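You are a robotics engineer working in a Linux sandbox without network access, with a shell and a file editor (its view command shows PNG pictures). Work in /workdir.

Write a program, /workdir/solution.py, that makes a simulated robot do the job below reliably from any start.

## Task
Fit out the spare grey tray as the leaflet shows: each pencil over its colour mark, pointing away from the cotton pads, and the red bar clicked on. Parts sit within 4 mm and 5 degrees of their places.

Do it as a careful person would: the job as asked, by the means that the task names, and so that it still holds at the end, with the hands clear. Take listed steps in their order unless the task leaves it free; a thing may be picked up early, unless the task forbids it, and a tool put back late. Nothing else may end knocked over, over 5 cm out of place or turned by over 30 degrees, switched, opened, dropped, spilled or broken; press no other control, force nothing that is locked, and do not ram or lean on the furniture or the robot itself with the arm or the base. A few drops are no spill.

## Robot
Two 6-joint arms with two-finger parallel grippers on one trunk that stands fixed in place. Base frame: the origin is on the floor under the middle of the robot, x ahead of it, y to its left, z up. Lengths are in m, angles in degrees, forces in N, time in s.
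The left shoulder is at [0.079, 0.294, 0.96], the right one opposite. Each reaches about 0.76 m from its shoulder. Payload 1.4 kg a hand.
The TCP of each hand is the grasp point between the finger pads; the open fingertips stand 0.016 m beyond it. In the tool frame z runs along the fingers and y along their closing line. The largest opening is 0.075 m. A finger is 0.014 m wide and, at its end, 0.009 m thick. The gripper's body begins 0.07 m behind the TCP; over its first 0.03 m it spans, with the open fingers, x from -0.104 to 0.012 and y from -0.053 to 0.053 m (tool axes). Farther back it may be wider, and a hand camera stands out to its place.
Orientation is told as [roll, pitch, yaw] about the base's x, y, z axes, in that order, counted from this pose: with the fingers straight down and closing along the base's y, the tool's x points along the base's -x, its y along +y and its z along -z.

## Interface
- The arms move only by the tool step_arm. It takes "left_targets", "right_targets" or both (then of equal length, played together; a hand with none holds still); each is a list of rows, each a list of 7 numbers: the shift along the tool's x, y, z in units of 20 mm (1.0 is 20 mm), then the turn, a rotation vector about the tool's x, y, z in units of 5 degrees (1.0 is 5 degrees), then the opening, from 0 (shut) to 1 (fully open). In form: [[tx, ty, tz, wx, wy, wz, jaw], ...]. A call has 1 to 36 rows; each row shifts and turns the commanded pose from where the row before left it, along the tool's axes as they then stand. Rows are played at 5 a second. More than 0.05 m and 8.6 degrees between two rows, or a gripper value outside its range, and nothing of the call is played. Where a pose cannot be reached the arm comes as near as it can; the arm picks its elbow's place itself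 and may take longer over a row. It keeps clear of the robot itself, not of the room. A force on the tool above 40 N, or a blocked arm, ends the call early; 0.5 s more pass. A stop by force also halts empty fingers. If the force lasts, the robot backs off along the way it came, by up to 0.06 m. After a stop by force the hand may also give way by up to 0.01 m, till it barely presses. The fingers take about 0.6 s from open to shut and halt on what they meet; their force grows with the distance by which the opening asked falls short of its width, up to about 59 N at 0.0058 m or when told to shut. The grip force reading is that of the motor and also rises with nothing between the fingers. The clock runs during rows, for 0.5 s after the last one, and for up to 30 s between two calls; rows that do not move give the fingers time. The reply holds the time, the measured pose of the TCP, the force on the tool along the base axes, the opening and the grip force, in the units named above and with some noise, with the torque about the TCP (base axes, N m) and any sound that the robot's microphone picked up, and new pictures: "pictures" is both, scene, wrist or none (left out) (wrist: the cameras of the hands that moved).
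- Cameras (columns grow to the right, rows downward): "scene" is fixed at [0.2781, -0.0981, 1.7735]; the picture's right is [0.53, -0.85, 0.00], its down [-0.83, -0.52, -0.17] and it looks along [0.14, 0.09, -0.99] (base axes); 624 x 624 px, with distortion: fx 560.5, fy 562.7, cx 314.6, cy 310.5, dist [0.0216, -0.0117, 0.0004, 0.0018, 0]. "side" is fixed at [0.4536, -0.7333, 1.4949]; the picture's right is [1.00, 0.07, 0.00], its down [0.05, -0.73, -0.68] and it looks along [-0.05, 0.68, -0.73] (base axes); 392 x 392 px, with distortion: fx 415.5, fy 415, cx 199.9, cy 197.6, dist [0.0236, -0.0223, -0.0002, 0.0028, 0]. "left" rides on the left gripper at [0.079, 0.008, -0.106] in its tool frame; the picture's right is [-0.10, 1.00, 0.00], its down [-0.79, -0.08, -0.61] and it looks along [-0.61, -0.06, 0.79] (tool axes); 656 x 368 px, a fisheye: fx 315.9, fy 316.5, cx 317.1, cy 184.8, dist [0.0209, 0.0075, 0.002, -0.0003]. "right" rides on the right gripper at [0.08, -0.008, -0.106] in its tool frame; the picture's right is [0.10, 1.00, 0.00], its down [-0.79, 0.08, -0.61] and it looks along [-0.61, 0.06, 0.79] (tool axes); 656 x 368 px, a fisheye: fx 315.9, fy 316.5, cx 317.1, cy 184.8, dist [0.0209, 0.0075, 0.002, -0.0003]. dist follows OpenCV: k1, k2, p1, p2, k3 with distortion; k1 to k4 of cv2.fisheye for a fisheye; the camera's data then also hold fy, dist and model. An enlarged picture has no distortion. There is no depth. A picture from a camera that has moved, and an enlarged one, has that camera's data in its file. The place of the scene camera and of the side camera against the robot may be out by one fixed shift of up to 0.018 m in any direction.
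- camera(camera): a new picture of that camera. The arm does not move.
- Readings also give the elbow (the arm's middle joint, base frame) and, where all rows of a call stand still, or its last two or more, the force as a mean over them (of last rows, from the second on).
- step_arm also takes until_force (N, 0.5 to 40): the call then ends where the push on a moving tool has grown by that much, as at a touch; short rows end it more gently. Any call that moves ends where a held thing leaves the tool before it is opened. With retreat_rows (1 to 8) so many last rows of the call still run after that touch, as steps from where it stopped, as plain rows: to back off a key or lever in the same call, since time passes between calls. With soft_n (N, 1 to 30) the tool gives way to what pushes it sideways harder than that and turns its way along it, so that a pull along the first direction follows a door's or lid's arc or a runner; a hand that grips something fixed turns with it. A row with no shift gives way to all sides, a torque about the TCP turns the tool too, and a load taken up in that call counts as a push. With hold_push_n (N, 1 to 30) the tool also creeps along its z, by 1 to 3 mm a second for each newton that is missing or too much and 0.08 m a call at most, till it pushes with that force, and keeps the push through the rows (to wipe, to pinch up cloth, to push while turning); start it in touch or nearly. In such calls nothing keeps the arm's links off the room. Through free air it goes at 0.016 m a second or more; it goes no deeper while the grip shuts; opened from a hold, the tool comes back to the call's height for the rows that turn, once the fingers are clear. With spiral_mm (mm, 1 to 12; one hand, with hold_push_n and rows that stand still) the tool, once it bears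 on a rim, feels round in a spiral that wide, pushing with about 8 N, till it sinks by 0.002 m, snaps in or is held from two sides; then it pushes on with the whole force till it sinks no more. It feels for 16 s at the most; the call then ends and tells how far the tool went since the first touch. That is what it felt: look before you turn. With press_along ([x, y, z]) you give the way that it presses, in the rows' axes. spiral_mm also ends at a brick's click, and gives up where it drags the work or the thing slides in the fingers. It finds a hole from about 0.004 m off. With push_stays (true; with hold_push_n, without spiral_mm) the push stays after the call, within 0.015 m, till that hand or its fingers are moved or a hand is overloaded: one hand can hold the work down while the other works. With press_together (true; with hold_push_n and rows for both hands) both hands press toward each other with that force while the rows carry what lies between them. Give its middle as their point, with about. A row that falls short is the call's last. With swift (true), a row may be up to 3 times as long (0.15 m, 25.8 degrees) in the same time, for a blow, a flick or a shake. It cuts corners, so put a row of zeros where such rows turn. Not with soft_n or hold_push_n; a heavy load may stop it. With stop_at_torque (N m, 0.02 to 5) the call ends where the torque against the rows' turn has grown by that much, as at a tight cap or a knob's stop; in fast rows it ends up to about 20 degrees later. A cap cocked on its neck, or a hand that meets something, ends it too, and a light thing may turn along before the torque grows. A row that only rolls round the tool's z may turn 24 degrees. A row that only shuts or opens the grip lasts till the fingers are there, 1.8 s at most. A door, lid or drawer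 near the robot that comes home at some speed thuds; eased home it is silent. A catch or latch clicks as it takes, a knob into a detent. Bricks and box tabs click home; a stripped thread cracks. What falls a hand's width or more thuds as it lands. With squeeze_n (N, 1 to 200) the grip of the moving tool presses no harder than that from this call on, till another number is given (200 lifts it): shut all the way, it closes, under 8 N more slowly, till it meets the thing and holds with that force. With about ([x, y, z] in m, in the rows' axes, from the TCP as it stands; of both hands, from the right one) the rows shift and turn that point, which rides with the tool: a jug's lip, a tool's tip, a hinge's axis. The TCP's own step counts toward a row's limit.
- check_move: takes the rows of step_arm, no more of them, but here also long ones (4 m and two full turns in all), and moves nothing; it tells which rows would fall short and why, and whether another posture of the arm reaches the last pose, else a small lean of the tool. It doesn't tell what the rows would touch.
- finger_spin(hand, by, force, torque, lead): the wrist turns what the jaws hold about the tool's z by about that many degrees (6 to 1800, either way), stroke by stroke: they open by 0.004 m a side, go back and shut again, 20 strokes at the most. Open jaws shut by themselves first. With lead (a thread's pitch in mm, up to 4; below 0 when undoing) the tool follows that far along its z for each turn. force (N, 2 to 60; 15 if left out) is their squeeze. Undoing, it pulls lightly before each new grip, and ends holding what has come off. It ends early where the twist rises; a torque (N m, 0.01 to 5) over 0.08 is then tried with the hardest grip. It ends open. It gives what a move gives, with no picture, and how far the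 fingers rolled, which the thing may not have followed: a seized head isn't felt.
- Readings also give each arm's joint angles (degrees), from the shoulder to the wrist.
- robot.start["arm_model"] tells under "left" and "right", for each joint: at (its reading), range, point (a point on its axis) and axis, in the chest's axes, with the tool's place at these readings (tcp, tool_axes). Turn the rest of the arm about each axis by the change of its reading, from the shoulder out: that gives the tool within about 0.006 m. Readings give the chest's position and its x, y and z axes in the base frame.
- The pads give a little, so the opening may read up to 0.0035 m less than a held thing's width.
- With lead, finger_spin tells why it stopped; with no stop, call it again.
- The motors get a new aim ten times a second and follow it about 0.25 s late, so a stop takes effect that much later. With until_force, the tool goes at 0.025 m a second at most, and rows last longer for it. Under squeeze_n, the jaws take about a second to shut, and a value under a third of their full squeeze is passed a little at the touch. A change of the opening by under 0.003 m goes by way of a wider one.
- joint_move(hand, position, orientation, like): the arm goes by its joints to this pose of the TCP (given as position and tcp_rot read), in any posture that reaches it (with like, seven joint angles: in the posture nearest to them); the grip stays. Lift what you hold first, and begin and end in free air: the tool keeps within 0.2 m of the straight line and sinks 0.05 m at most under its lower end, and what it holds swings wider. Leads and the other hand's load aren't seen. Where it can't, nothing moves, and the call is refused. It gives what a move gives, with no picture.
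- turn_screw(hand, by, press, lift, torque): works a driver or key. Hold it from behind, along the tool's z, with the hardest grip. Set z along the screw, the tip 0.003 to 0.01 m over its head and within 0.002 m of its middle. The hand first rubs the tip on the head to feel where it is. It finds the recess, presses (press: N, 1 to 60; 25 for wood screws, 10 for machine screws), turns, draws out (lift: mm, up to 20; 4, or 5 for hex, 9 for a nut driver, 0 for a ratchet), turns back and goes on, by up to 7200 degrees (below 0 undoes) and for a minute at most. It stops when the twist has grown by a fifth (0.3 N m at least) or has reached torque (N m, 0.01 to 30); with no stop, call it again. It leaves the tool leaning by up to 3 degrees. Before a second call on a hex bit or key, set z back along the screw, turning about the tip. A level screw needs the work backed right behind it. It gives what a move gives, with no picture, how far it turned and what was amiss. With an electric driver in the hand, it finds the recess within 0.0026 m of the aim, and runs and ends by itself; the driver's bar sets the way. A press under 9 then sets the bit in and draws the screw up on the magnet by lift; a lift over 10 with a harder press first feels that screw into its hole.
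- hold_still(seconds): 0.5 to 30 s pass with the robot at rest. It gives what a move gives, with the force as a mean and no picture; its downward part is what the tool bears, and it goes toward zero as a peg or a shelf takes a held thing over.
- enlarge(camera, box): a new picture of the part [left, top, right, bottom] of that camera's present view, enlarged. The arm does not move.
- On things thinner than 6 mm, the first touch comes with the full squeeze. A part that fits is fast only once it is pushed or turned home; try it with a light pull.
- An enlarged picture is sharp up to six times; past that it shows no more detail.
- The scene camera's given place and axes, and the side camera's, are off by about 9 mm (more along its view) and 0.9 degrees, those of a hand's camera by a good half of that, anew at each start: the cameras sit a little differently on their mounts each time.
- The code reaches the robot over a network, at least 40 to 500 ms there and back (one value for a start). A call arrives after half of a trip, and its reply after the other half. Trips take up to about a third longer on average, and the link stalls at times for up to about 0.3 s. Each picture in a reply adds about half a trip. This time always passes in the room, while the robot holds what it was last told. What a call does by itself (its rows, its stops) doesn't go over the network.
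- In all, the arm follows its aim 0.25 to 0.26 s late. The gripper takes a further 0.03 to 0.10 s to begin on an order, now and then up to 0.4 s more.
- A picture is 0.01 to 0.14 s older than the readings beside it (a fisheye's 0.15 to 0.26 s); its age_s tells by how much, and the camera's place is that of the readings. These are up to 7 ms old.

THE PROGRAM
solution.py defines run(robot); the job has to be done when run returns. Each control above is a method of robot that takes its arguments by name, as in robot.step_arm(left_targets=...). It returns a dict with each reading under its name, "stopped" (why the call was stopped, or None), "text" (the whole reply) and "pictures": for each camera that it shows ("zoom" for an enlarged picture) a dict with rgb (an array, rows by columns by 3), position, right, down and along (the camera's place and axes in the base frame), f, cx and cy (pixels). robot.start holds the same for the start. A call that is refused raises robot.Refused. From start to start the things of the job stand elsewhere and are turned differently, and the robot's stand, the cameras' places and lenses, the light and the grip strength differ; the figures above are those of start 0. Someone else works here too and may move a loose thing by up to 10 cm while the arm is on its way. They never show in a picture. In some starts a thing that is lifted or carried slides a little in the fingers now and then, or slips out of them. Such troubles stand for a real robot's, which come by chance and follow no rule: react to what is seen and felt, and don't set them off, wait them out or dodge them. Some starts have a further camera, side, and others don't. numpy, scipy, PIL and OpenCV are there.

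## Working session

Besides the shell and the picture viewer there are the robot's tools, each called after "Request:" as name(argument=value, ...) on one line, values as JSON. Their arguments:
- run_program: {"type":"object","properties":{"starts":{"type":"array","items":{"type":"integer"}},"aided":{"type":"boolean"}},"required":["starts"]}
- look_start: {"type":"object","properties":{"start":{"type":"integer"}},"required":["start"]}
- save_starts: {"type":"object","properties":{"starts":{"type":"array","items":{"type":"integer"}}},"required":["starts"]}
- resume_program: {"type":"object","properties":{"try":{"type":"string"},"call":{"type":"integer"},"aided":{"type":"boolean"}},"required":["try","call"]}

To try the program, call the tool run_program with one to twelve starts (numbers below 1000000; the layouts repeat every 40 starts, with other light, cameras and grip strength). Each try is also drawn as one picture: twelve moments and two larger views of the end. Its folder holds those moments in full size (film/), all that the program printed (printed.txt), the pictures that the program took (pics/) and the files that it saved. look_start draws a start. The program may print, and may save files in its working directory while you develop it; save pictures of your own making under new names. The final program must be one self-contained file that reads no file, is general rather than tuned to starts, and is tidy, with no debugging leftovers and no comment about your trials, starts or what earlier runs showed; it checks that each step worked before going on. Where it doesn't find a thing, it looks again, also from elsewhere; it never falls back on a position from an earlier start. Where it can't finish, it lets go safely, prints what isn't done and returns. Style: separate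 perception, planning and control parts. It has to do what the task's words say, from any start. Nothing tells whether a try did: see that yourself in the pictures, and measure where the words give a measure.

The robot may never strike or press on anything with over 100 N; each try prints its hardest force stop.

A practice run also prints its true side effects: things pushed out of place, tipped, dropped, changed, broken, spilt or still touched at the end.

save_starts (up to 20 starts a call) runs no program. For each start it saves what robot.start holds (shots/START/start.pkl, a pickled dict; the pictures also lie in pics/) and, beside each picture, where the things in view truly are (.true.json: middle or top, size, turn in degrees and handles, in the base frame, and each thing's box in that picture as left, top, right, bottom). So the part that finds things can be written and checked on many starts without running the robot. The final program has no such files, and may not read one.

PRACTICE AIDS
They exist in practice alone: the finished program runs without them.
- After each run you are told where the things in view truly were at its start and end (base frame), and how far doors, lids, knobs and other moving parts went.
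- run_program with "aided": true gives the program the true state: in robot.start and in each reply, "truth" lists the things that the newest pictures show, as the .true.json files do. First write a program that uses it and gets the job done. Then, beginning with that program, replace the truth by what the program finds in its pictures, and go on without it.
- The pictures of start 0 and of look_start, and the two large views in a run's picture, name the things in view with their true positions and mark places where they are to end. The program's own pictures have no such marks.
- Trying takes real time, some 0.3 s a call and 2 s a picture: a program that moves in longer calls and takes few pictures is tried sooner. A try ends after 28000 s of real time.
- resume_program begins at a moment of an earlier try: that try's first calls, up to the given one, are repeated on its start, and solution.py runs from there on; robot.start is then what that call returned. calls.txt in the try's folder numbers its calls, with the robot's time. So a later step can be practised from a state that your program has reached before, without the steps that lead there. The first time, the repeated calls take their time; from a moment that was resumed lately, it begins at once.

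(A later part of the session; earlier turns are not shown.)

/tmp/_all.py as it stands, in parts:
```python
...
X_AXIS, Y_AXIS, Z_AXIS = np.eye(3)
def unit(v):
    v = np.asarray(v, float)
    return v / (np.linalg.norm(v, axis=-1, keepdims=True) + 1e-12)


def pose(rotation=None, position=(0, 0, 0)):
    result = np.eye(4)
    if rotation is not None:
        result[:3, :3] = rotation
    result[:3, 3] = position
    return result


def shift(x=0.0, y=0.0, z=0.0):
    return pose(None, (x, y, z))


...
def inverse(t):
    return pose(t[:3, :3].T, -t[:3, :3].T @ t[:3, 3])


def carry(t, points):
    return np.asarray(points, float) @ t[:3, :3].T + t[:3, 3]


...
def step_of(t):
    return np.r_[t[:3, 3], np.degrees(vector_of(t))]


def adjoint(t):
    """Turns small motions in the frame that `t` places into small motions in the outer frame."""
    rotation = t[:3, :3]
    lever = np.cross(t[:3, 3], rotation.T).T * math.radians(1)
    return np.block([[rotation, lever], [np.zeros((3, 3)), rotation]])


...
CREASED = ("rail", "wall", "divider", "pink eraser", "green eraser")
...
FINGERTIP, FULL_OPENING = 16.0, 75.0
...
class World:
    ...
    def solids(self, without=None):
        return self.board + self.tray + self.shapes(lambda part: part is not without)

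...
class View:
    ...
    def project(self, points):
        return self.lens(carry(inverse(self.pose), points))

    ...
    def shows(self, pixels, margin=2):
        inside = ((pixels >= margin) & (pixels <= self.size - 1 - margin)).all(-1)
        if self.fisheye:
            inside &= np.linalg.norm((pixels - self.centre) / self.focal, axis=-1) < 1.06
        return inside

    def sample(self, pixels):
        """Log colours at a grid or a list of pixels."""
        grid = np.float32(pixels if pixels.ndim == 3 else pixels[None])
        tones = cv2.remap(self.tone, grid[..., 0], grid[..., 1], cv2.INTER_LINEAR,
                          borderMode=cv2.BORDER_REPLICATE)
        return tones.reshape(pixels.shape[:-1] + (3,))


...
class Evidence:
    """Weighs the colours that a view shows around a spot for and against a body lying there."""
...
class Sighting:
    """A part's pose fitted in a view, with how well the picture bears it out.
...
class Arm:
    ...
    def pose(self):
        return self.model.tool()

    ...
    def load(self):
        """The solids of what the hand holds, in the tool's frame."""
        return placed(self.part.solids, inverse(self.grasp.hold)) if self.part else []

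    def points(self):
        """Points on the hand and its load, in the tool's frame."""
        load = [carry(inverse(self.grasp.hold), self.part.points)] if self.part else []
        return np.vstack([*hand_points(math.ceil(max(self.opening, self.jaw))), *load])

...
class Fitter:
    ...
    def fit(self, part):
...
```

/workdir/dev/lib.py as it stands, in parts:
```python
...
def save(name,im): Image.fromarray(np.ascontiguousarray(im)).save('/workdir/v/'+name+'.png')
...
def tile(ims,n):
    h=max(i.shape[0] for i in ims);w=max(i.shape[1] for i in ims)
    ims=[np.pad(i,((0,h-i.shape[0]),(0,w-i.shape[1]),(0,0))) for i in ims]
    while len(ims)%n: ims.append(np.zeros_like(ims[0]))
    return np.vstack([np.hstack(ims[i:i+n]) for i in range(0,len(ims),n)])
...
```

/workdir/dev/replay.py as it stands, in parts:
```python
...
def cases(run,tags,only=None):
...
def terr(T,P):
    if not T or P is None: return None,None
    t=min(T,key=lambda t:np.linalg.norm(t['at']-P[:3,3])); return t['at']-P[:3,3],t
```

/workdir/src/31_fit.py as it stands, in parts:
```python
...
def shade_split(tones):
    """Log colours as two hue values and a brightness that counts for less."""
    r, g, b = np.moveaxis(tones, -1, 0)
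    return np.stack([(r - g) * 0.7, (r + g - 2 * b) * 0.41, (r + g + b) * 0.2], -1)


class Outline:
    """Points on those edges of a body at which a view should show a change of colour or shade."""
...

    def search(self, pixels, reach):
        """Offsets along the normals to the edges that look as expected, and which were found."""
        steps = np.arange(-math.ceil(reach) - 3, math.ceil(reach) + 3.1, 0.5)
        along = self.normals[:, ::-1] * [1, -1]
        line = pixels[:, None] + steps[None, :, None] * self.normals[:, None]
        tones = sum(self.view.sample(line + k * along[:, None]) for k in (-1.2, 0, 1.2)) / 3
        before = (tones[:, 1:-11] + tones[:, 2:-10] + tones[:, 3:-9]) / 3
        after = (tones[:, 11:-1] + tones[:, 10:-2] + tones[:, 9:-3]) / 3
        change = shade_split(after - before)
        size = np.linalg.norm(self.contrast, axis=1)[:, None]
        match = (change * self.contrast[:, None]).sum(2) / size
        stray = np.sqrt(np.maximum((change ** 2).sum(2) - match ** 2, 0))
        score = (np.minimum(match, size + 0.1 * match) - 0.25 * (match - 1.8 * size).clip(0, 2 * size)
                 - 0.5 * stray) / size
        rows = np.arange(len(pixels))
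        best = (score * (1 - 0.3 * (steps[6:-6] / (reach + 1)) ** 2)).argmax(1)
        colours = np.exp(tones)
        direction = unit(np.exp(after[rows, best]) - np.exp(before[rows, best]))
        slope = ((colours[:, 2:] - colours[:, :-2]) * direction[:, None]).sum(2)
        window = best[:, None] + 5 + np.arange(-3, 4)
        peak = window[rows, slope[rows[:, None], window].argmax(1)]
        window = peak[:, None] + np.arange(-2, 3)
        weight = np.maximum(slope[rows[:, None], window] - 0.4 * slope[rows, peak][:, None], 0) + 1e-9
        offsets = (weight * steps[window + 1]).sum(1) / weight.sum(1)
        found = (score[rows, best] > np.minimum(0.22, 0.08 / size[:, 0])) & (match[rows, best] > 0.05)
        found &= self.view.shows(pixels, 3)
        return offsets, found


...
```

```bash
cd /workdir && cat > dev/r2.py <<'E'
exec(open('/workdir/dev/replay.py').read())
out=[]
for run in sys.argv[2:]:
    for s,v,L,part,arm,T in cases(run,['in_hand']):
        P0=arm.pose@inverse(arm.grasp.hold); e0,t=terr(T,P0)
        if t is None: continue
        e=P0[:3,:3].T@e0; tilt=np.degrees(np.arccos(abs(P0[2,2]))) if part.kind!='pencil' else abs(np.degrees(np.arcsin(P0[2,0])))
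        if abs(t['tilt']-tilt)>3.5 or abs(e[2])>3 or carry(P0,part.points)[:,2].min()<22: continue
        pads=shift(z=FINGERTIP-4); spread=np.diag([1.5,0.4,1.2,1.0,1.2,0.8])**2; scenery=L.world.solids()+v.hand
        rows={}
        for pert in (0,-5,5):
            ev=None; r=[]
            for sl in (0,-5,5):
                hold=shift(-e[0]-pert-sl)@arm.grasp.hold@pads
                g=arm.pose@pads@inverse(hold); ev=ev or Evidence(v,scenery,part.solids,g)
                a=rows.get(pert+sl) or Sighting(v,part,g,adjoint(hold)@spread@adjoint(hold).T,scenery,ev,False); rows[pert+sl]=a
                gain=ev.gain(part.solids,a.fit.pose)
                r.append((step_of(inverse(P0)@a.pose)[0]-e[0],a.share,a.count,gain[0],gain[1]))
            out.append((run,s['n'],part.kind if part.kind!='wall' else part.material,pert,r))
pickle.dump(out,open(sys.argv[1],'wb'))
E
(python dev/r2.py /tmp/a.pkl 019s0 019s1 019s2 & python dev/r2.py /tmp/b.pkl 019s3 019s5 019s6; wait)
cat > dev/r3.py <<'E'
import pickle,numpy as np
D=pickle.load(open('/tmp/a.pkl','rb'))+pickle.load(open('/tmp/b.pkl','rb'))
def missed(r): return r[2]*(1-r[1])/max(r[1],.01)
pol={'first':lambda a,b:False,'old':lambda a,b:max(b[3],.1)*b[1]**2>1.3*max(a[3],.1)*a[1]**2,
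 'g1.2':lambda a,b:b[3]>a[3]+.15*abs(a[3])+5,'g1.1':lambda a,b:b[3]>a[3]+.08*abs(a[3])+4,
 'g1.1&sh':lambda a,b:b[3]>a[3]+.08*abs(a[3])+4 and b[1]>=a[1]-.02,
 'g1.05&sh':lambda a,b:b[3]>a[3]+.05*abs(a[3])+2 and b[1]>=a[1]-.02,
 'g1.1&m':lambda a,b:b[3]>1.1*max(a[3],10) and b[3]*b[1]**2>1.15*max(a[3],10)*a[1]**2}
for k in ('divider','rest','pencil','block','bar'):
    print(k,len([d for d in D if d[2]==k])//3)
    for n,p in pol.items():
        txt=''
        for pert in (0,5):
            E=[]
            for d in D:
                if d[2]==k and abs(d[3])==pert:
                    a=d[4][0]; c=[a]+[b for b in d[4][1:] if p(a,b)]; E.append(max(c,key=lambda r:r[3])[0])
            E=np.abs(E); txt+='   pert%d rms %.1f >3: %d/%d'%(pert,np.sqrt((E**2).mean()),(E>3).sum(),len(E))
        print('  %-9s'%n,txt)
E
python dev/r3.py
```

```text
divider 34
  first        pert0 rms 0.5 >3: 0/34   pert5 rms 4.7 >3: 66/68
  old          pert0 rms 0.5 >3: 0/34   pert5 rms 3.3 >3: 35/68
  g1.2         pert0 rms 0.5 >3: 0/34   pert5 rms 4.1 >3: 51/68
  g1.1         pert0 rms 0.5 >3: 0/34   pert5 rms 3.4 >3: 37/68
  g1.1&sh      pert0 rms 0.5 >3: 0/34   pert5 rms 3.5 >3: 38/68
  g1.05&sh     pert0 rms 0.5 >3: 0/34   pert5 rms 3.0 >3: 29/68
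  g1.1&m       pert0 rms 0.5 >3: 0/34   pert5 rms 3.2 >3: 32/68
rest 21
  first        pert0 rms 0.6 >3: 0/21   pert5 rms 4.4 >3: 35/42
  old          pert0 rms 1.7 >3: 3/21   pert5 rms 3.5 >3: 17/42
  g1.2         pert0 rms 0.6 >3: 0/21   pert5 rms 3.5 >3: 22/42
  g1.1         pert0 rms 0.6 >3: 0/21   pert5 rms 3.5 >3: 17/42
  g1.1&sh      pert0 rms 0.6 >3: 0/21   pert5 rms 3.5 >3: 17/42
  g1.05&sh     pert0 rms 1.0 >3: 1/21   pert5 rms 3.4 >3: 16/42
  g1.1&m       pert0 rms 0.6 >3: 0/21   pert5 rms 3.5 >3: 17/42
pencil 1
  first        pert0 rms 2.1 >3: 0/1   pert5 rms 4.7 >3: 2/2
  old          pert0 rms 2.1 >3: 0/1   pert5 rms 3.4 >3: 1/2
  g1.2         pert0 rms 2.1 >3: 0/1   pert5 rms 4.7 >3: 2/2
  g1.1         pert0 rms 2.1 >3: 0/1   pert5 rms 4.7 >3: 2/2
  g1.1&sh      pert0 rms 2.1 >3: 0/1   pert5 rms 4.7 >3: 2/2
  g1.05&sh     pert0 rms 2.1 >3: 0/1   pert5 rms 3.4 >3: 1/2
  g1.1&m       pert0 rms 2.1 >3: 0/1   pert5 rms 4.7 >3: 2/2
block 4
  first        pert0 rms 1.3 >3: 0/4   pert5 rms 2.2 >3: 1/8
  old          pert0 rms 1.3 >3: 0/4   pert5 rms 2.2 >3: 1/8
  g1.2         pert0 rms 1.3 >3: 0/4   pert5 rms 2.2 >3: 1/8
  g1.1         pert0 rms 1.3 >3: 0/4   pert5 rms 2.2 >3: 1/8
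  g1.1&sh      pert0 rms 1.3 >3: 0/4   pert5 rms 2.2 >3: 1/8
  g1.05&sh     pert0 rms 1.3 >3: 0/4   pert5 rms 2.2 >3: 1/8
  g1.1&m       pert0 rms 1.3 >3: 0/4   pert5 rms 2.2 >3: 1/8
bar 2
  first        pert0 rms 0.0 >3: 0/2   pert5 rms 4.4 >3: 3/4
  old          pert0 rms 3.5 >3: 1/2   pert5 rms 4.4 >3: 3/4
  g1.2         pert0 rms 0.0 >3: 0/2   pert5 rms 4.4 >3: 3/4
  g1.1         pert0 rms 3.5 >3: 1/2   pert5 rms 3.7 >3: 2/4
  g1.1&sh      pert0 rms 3.5 >3: 1/2   pert5 rms 3.7 >3: 2/4
  g1.05&sh     pert0 rms 3.5 >3: 1/2   pert5 rms 2.8 >3: 1/4
  g1.1&m       pert0 rms 0.0 >3: 0/2   pert5 rms 3.7 >3: 2/4
```

```bash
cd /workdir && cat > dev/r4.py <<'E'
exec(open('/workdir/dev/replay.py').read())
ims=[]
for a in sys.argv[1:]:
    run,ns=a.split(':'); ns=list(map(int,ns.split(',')))
    for s,v,L,part,arm,T in cases(run,['in_hand'],ns):
        P0=arm.pose@inverse(arm.grasp.hold); e0,t=terr(T,P0); P=P0@shift((P0[:3,:3].T@e0)[0])
        end=1 if carry(inverse(P),v.pose[:3,3])[0]>0 else -1
        top=part.points[np.abs(part.points[:,0])>part.half[0]-8][:,2].max() if part.kind!='pencil' else 0
        c=v.project(carry(P,(end*part.half[0],0,top)))
        x0,y0=int(c[0])-30,int(c[1])-45
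        im=np.pad(v.rgb,((100,100),(100,100),(0,0)))[y0+100:y0+210,x0+100:x0+160]
        im=cv2.resize(np.clip((im/255.)**.75*255,0,255).astype(np.uint8),None,fx=3,fy=3,interpolation=cv2.INTER_CUBIC)
        q=((c-[x0,y0]+.5)*3).astype(int); cv2.line(im,(0,q[1]),(40,q[1]),(0,255,255),1)
        cv2.putText(im,'%s:%d'%(run[3:],s['n']),(2,322),0,.45,(255,255,0),1); ims.append(im)
save('a',tile(ims,9))
E
python dev/r4.py 019s0:43,45,71,106,129,131,155,192,210,364 019s1:44,246,248 019s2:43,45,67,190 019s3:44,103 019s5:45,97 019s6:45,47,68,95,227,340
```

```text
Traceback (most recent call last):
  File "/workdir/dev/r4.py", line 12, in <module>
    im=cv2.resize(np.clip((im/255.)**.75*255,0,255).astype(np.uint8),None,fx=3,fy=3,interpolation=cv2.INTER_CUBIC)
cv2.error: OpenCV(4.12.0) /io/opencv/modules/imgproc/src/resize.cpp:4208: error: (-215:Assertion failed) !ssize.empty() in function 'resize'
```

View /workdir/v/a.png

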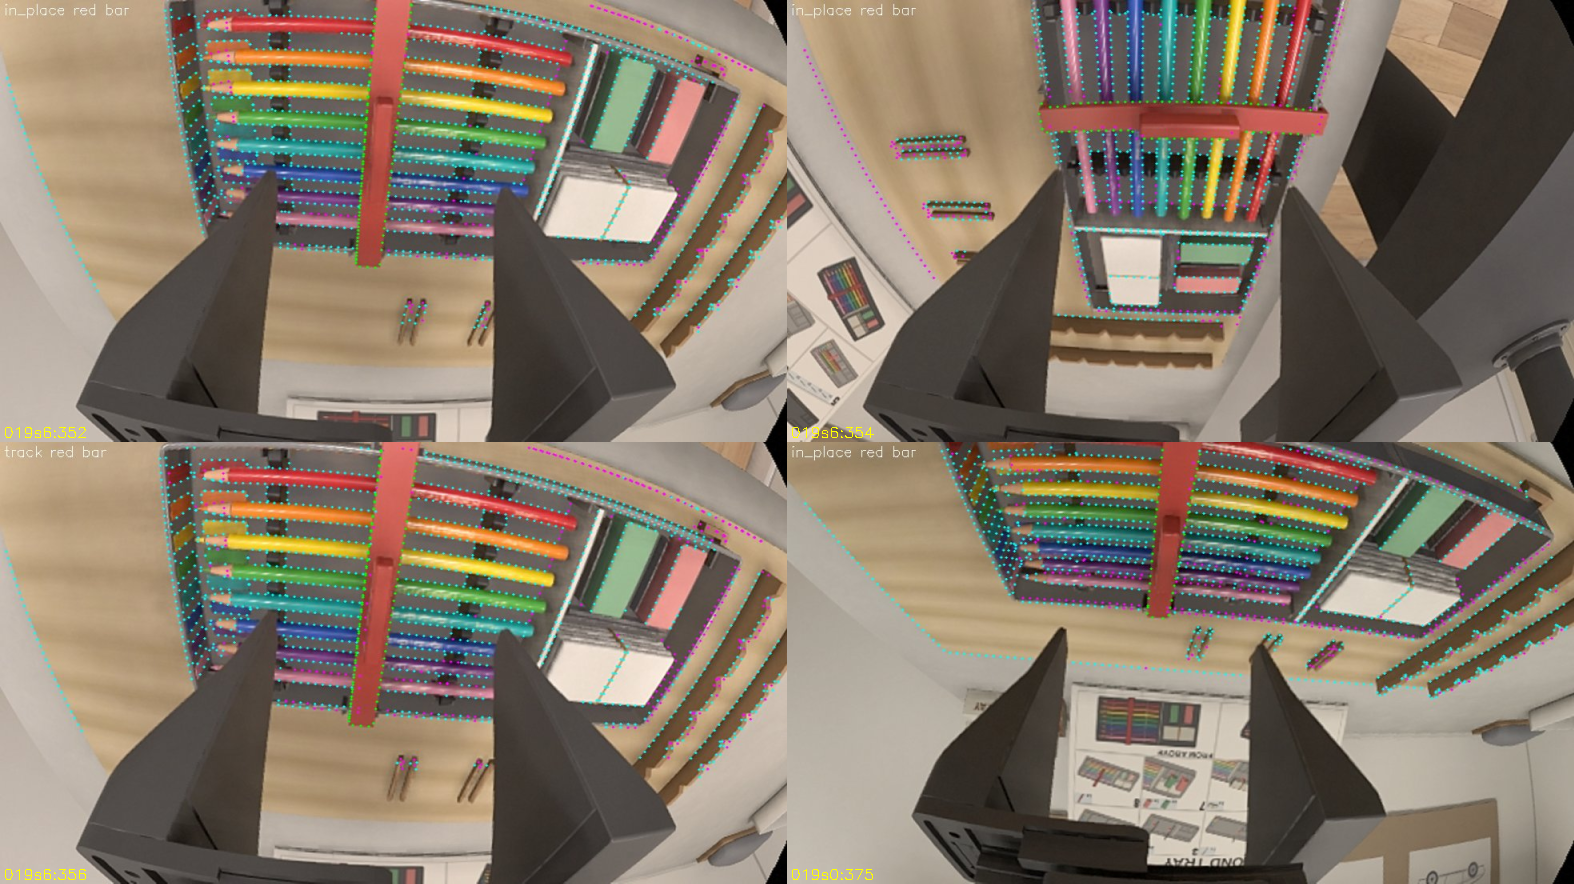

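```bash
cd /workdir && sed -i 's/x0,y0=int(c\[0\])-30,int(c\[1\])-45/x0,y0=int(c[0])-30,max(int(c[1])-45,-45)/' dev/r4.py && python dev/r4.py 019s0:43,45,71,106,129,131,155,192,210,364 019s1:44,246,248 019s2:43,45,67,190 019s3:44,103 019s5:45,97 019s6:45,47,68,95,227,340 && echo ok
```

```text
ok
```

View /workdir/v/a.png

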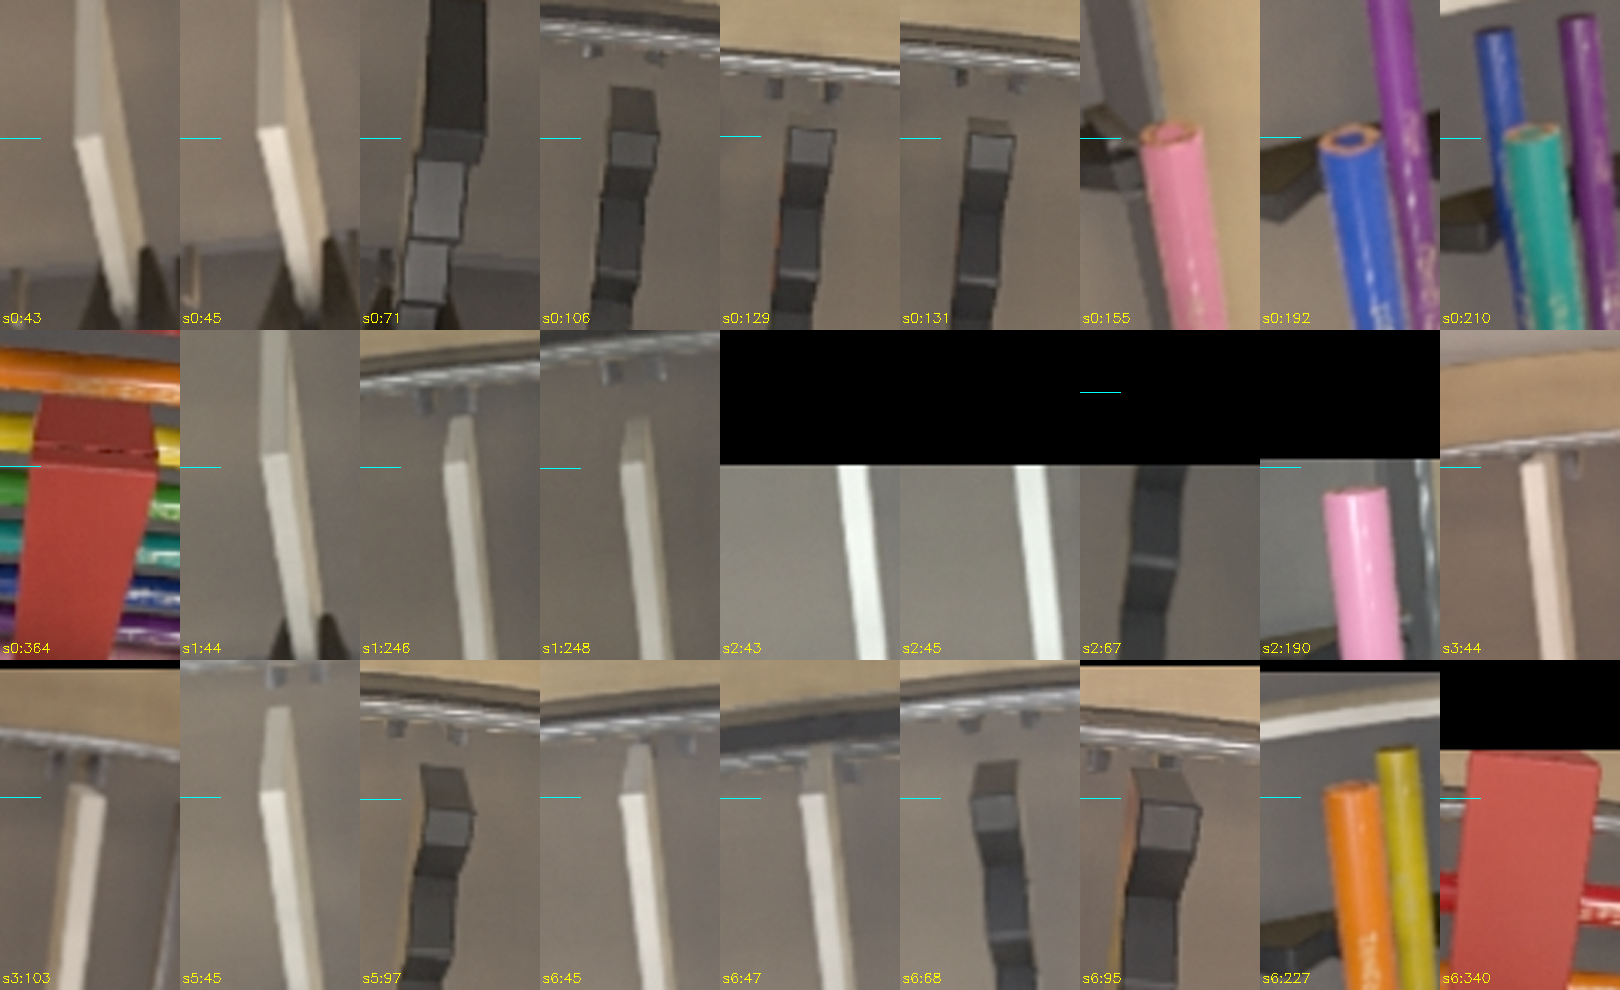

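```bash
cd /workdir && python - <<'E'
def sub(f,a,b,n=1):
    s=open(f).read(); assert s.count(a)>=1,(f,a); open(f,'w').write(s.replace(a,b) if n==0 else s.replace(a,b,n))
f='src/31_fit.py'
sub(f,'''    def search(self, pixels, reach):
        """Offsets along the normals to the edges that look as expected, and which were found."""
        steps = np.arange(-math.ceil(reach) - 3, math.ceil(reach) + 3.1, 0.5)
        along = self.normals[:, ::-1] * [1, -1]
        line = pixels[:, None] + steps[None, :, None] * self.normals[:, None]
        tones = sum(self.view.sample(line + k * along[:, None]) for k in (-1.2, 0, 1.2)) / 3
        before = (tones[:, 1:-11] + tones[:, 2:-10] + tones[:, 3:-9]) / 3
        after = (tones[:, 11:-1] + tones[:, 10:-2] + tones[:, 9:-3]) / 3
        change = shade_split(after - before)
        size = np.linalg.norm(self.contrast, axis=1)[:, None]
        match = (change * self.contrast[:, None]).sum(2) / size
        stray = np.sqrt(np.maximum((change ** 2).sum(2) - match ** 2, 0))
        score = (np.minimum(match, size + 0.1 * match) - 0.25 * (match - 1.8 * size).clip(0, 2 * size)
                 - 0.5 * stray) / size
        rows = np.arange(len(pixels))
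''','''    def _tones(self, pixels):
        """Log colours at a row of pixels for each point, smoothed along its edge."""
        along = self.normals[:, None, ::-1] * [1, -1]
        return sum(self.view.sample(pixels + k * along) for k in (-1.2, 0, 1.2)) / 3

    def _rate(self, change):
        """How like the expected edge some changes of log colour are (up to about 1), and how strong."""
        change, size = shade_split(change), np.linalg.norm(self.contrast, axis=1)[:, None]
        match = (change * self.contrast[:, None]).sum(2) / size
        stray = np.sqrt(np.maximum((change ** 2).sum(2) - match ** 2, 0))
        excess = (match - 1.8 * size).clip(0, 2 * size)
        return (np.minimum(match, size + 0.1 * match) - 0.25 * excess - 0.5 * stray) / size, match

    def vote(self, body_pose, slides):
        """How well the edges that run across a body show if it is slid along its x; None without such edges."""
        track = self.view.project(carry(body_pose, self.points[:, None] + slides[:, None] * X_AXIS))
        across = np.abs((unit(track[:, -1] - track[:, 0]) * self.normals).sum(1)) > 0.45
        if across.sum() < 2:
            return None
        step = 1.8 * self.normals[:, None]
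        scores = self._rate(self._tones(track + step) - self._tones(track - step))[0]
        return (scores.clip(0, 1) * self.view.shows(track, 3))[across].mean(0)

    def search(self, pixels, reach):
        """Offsets along the normals to the edges that look as expected, and which were found."""
        steps = np.arange(-math.ceil(reach) - 3, math.ceil(reach) + 3.1, 0.5)
        tones = self._tones(pixels[:, None] + steps[None, :, None] * self.normals[:, None])
        before = (tones[:, 1:-11] + tones[:, 2:-10] + tones[:, 3:-9]) / 3
        after = (tones[:, 11:-1] + tones[:, 10:-2] + tones[:, 9:-3]) / 3
        score, match = self._rate(after - before)
        rows = np.arange(len(pixels))
''')
sub(f,'''np.minimum(0.22, 0.08 / size[:, 0]))''','''np.minimum(0.22, 0.08 / np.linalg.norm(self.contrast, axis=1)))''')
E
cat > dev/r5.py <<'E'
exec(open('/workdir/dev/replay.py').read())
if 'rest' in sys.argv[1]: CREASED=CREASED+('rest','bar')
rows={}
SL=np.arange(-12,12.1,.4)
for run in sys.argv[2:]:
    for s,v,L,part,arm,T in cases(run,['in_hand']):
        P0=arm.pose@inverse(arm.grasp.hold); e0,t=terr(T,P0)
        if t is None: continue
        e=P0[:3,:3].T@e0; tilt=np.degrees(np.arccos(abs(P0[2,2])))
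        if part.kind!='pencil' and (abs(t['tilt']-tilt)>3.5 or abs(e[2])>3) or carry(P0,part.points)[:,2].min()<22: continue
        pads=shift(z=FINGERTIP-4); spread=np.diag([1.5,0.4,1.2,1.0,1.2,0.8])**2; scenery=L.world.solids()+v.hand
        txt=''
        for pert in (0,-5,5):
            hold=shift(-e[0]-pert)@arm.grasp.hold@pads; g=arm.pose@pads@inverse(hold)
            a=Sighting(v,part,g,adjoint(hold)@spread@adjoint(hold).T,scenery,Evidence(v,scenery,part.solids,g),False)
            o=Outline(v,part.solids,a.fit.pose,scenery,2.0); w=o.vote(a.fit.pose,SL) if len(o.points) else None
            x0=step_of(inverse(P0)@a.pose)[0]-e[0]
            if w is None: txt+=' none'; continue
            k=w.argmax(); second=w[np.abs(SL-SL[k])>2].max(); txt+=' %.1f(%.2f/%.2f)'%(x0+SL[k],w[k],second)
        rows.setdefault(part.kind if part.kind!='wall' else part.material,[]).append('%s:%d%s'%(run[3:],s['n'],txt))
for k,r in rows.items():
    print(k); r=r[::max(1,len(r)//12)]
    for i in range(0,len(r),2): print('  ','   |  '.join(r[i:i+2]))
E
python dev/r5.py rest 019s0 019s1 019s2 019s3 019s5 019s6
```

```text
divider
   s0:43 -0.0(0.74/0.03) -2.4(0.65/0.14) 2.2(0.75/0.02)   |  s1:44 -0.6(0.74/0.25) -2.4(0.52/0.47) -1.2(0.65/0.05)
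   s1:91 0.3(0.74/0.36) 0.3(0.47/0.20) 1.7(0.73/0.10)   |  s1:144 -0.1(0.53/0.05) -0.7(0.53/0.21) 0.4(0.76/0.47)
   s1:151 1.3(0.76/0.48) 1.8(0.65/0.27) 3.1(0.69/0.06)   |  s1:161 0.7(0.81/0.46) 1.4(0.74/0.14) 2.7(0.77/0.46)
   s1:194 -0.5(0.76/0.05) -2.6(0.66/0.47) -1.2(0.74/0.02)   |  s1:246 -11.6(1.00/0.59) -11.7(0.98/0.59) -0.4(0.60/0.44)
   s1:256 -1.4(0.45/0.32) -1.4(0.45/0.42) -1.7(0.48/0.35)   |  s1:263 -0.1(0.53/0.48) -14.3(1.00/0.65) -0.3(0.52/0.29)
   s1:290 -0.1(0.74/0.40) -16.1(1.00/0.70) -0.0(0.74/0.28)   |  s2:45 -0.0(0.31/0.04) 0.2(0.31/0.03) none
   s3:75 -0.9(0.99/0.34) none 0.2(0.86/0.48)   |  s3:124 -2.4(0.98/0.18) -1.8(0.91/0.09) -1.8(0.78/0.53)
   s3:173 none -3.4(0.84/0.34) -0.6(0.82/0.48)   |  s5:45 -0.4(0.76/0.41) -1.0(0.61/0.16) -0.8(0.77/0.15)
   s6:45 -9.5(1.00/0.89) -0.5(0.65/0.57) -0.4(0.85/0.48)
rest
   s0:71 -0.4(0.72/0.43) -3.4(0.61/0.44) -0.5(0.66/0.41)   |  s0:73 -0.5(0.62/0.28) -3.4(0.77/0.28) 14.0(0.44/0.42)
   s0:79 -0.3(0.73/0.39) -3.0(0.73/0.41) -0.8(0.64/0.40)   |  s0:81 -0.7(0.44/0.30) -3.3(0.70/0.32) 13.2(0.42/0.40)
   s0:106 -0.3(0.44/0.26) -14.0(1.00/0.55) -0.6(0.43/0.24)   |  s0:108 0.1(0.54/0.23) -1.1(0.35/0.27) 0.9(0.51/0.23)
   s0:129 -9.6(0.55/0.26) -9.3(0.86/0.30) 17.6(0.35/0.23)   |  s0:131 0.3(0.48/0.43) -10.9(0.57/0.37) 0.5(0.53/0.23)
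   s2:67 none none none   |  s2:69 none none none
   s2:94 0.6(0.79/0.22) 3.8(0.65/0.16) 4.1(0.73/0.15)   |  s2:111 0.4(0.58/0.10) -0.4(0.58/0.10) 1.5(0.58/0.13)
   s2:166 5.2(0.41/0.12) 5.5(0.42/0.12) none   |  s2:168 none -5.0(0.92/0.83) 5.4(0.86/0.85)
   s5:72 0.7(0.38/0.34) -3.5(0.47/0.38) -0.9(0.48/0.34)   |  s5:74 -0.2(0.55/0.24) -3.3(0.52/0.27) -0.8(0.49/0.32)
   s5:97 1.1(0.33/0.22) -11.3(0.56/0.24) 2.1(0.29/0.22)   |  s5:109 7.5(0.81/0.66) none 7.5(0.77/0.31)
   s6:70 -0.3(0.52/0.13) -0.4(0.47/0.18) 1.7(0.43/0.38)   |  s6:95 -7.3(0.62/0.35) -6.5(0.54/0.21) -6.9(0.54/0.34)
   s6:97 -0.0(0.31/0.23) 0.7(0.23/0.18) 0.9(0.29/0.24)
pencil
   s0:155 0.1(0.36/0.05) -1.6(0.29/0.07) 0.2(0.28/0.05)   |  s0:172 3.5(0.50/0.47) -1.2(0.51/0.50) none
   s0:192 2.5(0.52/0.27) 4.2(0.63/0.52) 4.4(0.50/0.28)   |  s0:210 0.0(0.23/0.19) 0.2(0.24/0.10) 0.2(0.24/0.18)
   s0:227 0.1(0.38/0.24) 0.2(0.44/0.39) 0.9(0.38/0.21)   |  s0:246 0.8(0.43/0.11) 1.0(0.43/0.12) 2.4(0.48/0.18)
   s0:266 0.7(0.56/0.20) 1.0(0.56/0.18) 1.6(0.56/0.18)   |  s0:283 0.4(0.38/0.26) -0.3(0.56/0.49) 1.0(0.44/0.36)
   s0:285 0.4(0.30/0.26) 0.2(0.50/0.27) 0.6(0.29/0.28)   |  s2:190 none none 2.9(0.66/0.02)
   s6:119 -0.5(0.56/0.10) -0.6(0.71/0.12) -0.6(0.68/0.11)   |  s6:138 -0.1(0.44/0.44) -1.5(0.42/0.42) 1.8(0.33/0.04)
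   s6:157 2.3(0.61/0.39) 1.7(0.61/0.38) 3.6(0.60/0.38)   |  s6:174 0.1(0.28/0.05) 1.0(0.61/0.10) 0.3(0.27/0.05)
   s6:191 -0.4(0.43/0.39) -1.8(0.58/0.39) 2.6(0.20/0.19)   |  s6:208 -1.2(0.71/0.23) -1.6(0.72/0.23) -1.1(0.66/0.23)
   s6:227 -1.2(0.60/0.10) -1.6(0.59/0.09) -1.3(0.59/0.09)   |  s6:247 -0.2(0.56/0.14) -1.7(0.56/0.14) 0.4(0.55/0.13)
block
   s0:322 1.1(0.61/0.08) 0.1(0.59/0.18) 1.8(0.62/0.10)   |  s0:339 1.3(0.45/0.27) -2.8(0.36/0.35) 2.6(0.42/0.18)
   s6:289 1.7(0.66/0.03) 1.1(0.62/0.05) 2.5(0.65/0.03)   |  s6:309 1.0(0.65/0.09) 0.7(0.62/0.12) 1.9(0.63/0.07)
bar
   s0:364 -0.0(0.53/0.21) -2.7(0.53/0.21) 3.3(0.57/0.17)   |  s6:340 -4.3(0.29/0.06) -4.8(0.39/0.14) -4.1(0.23/0.03)
```

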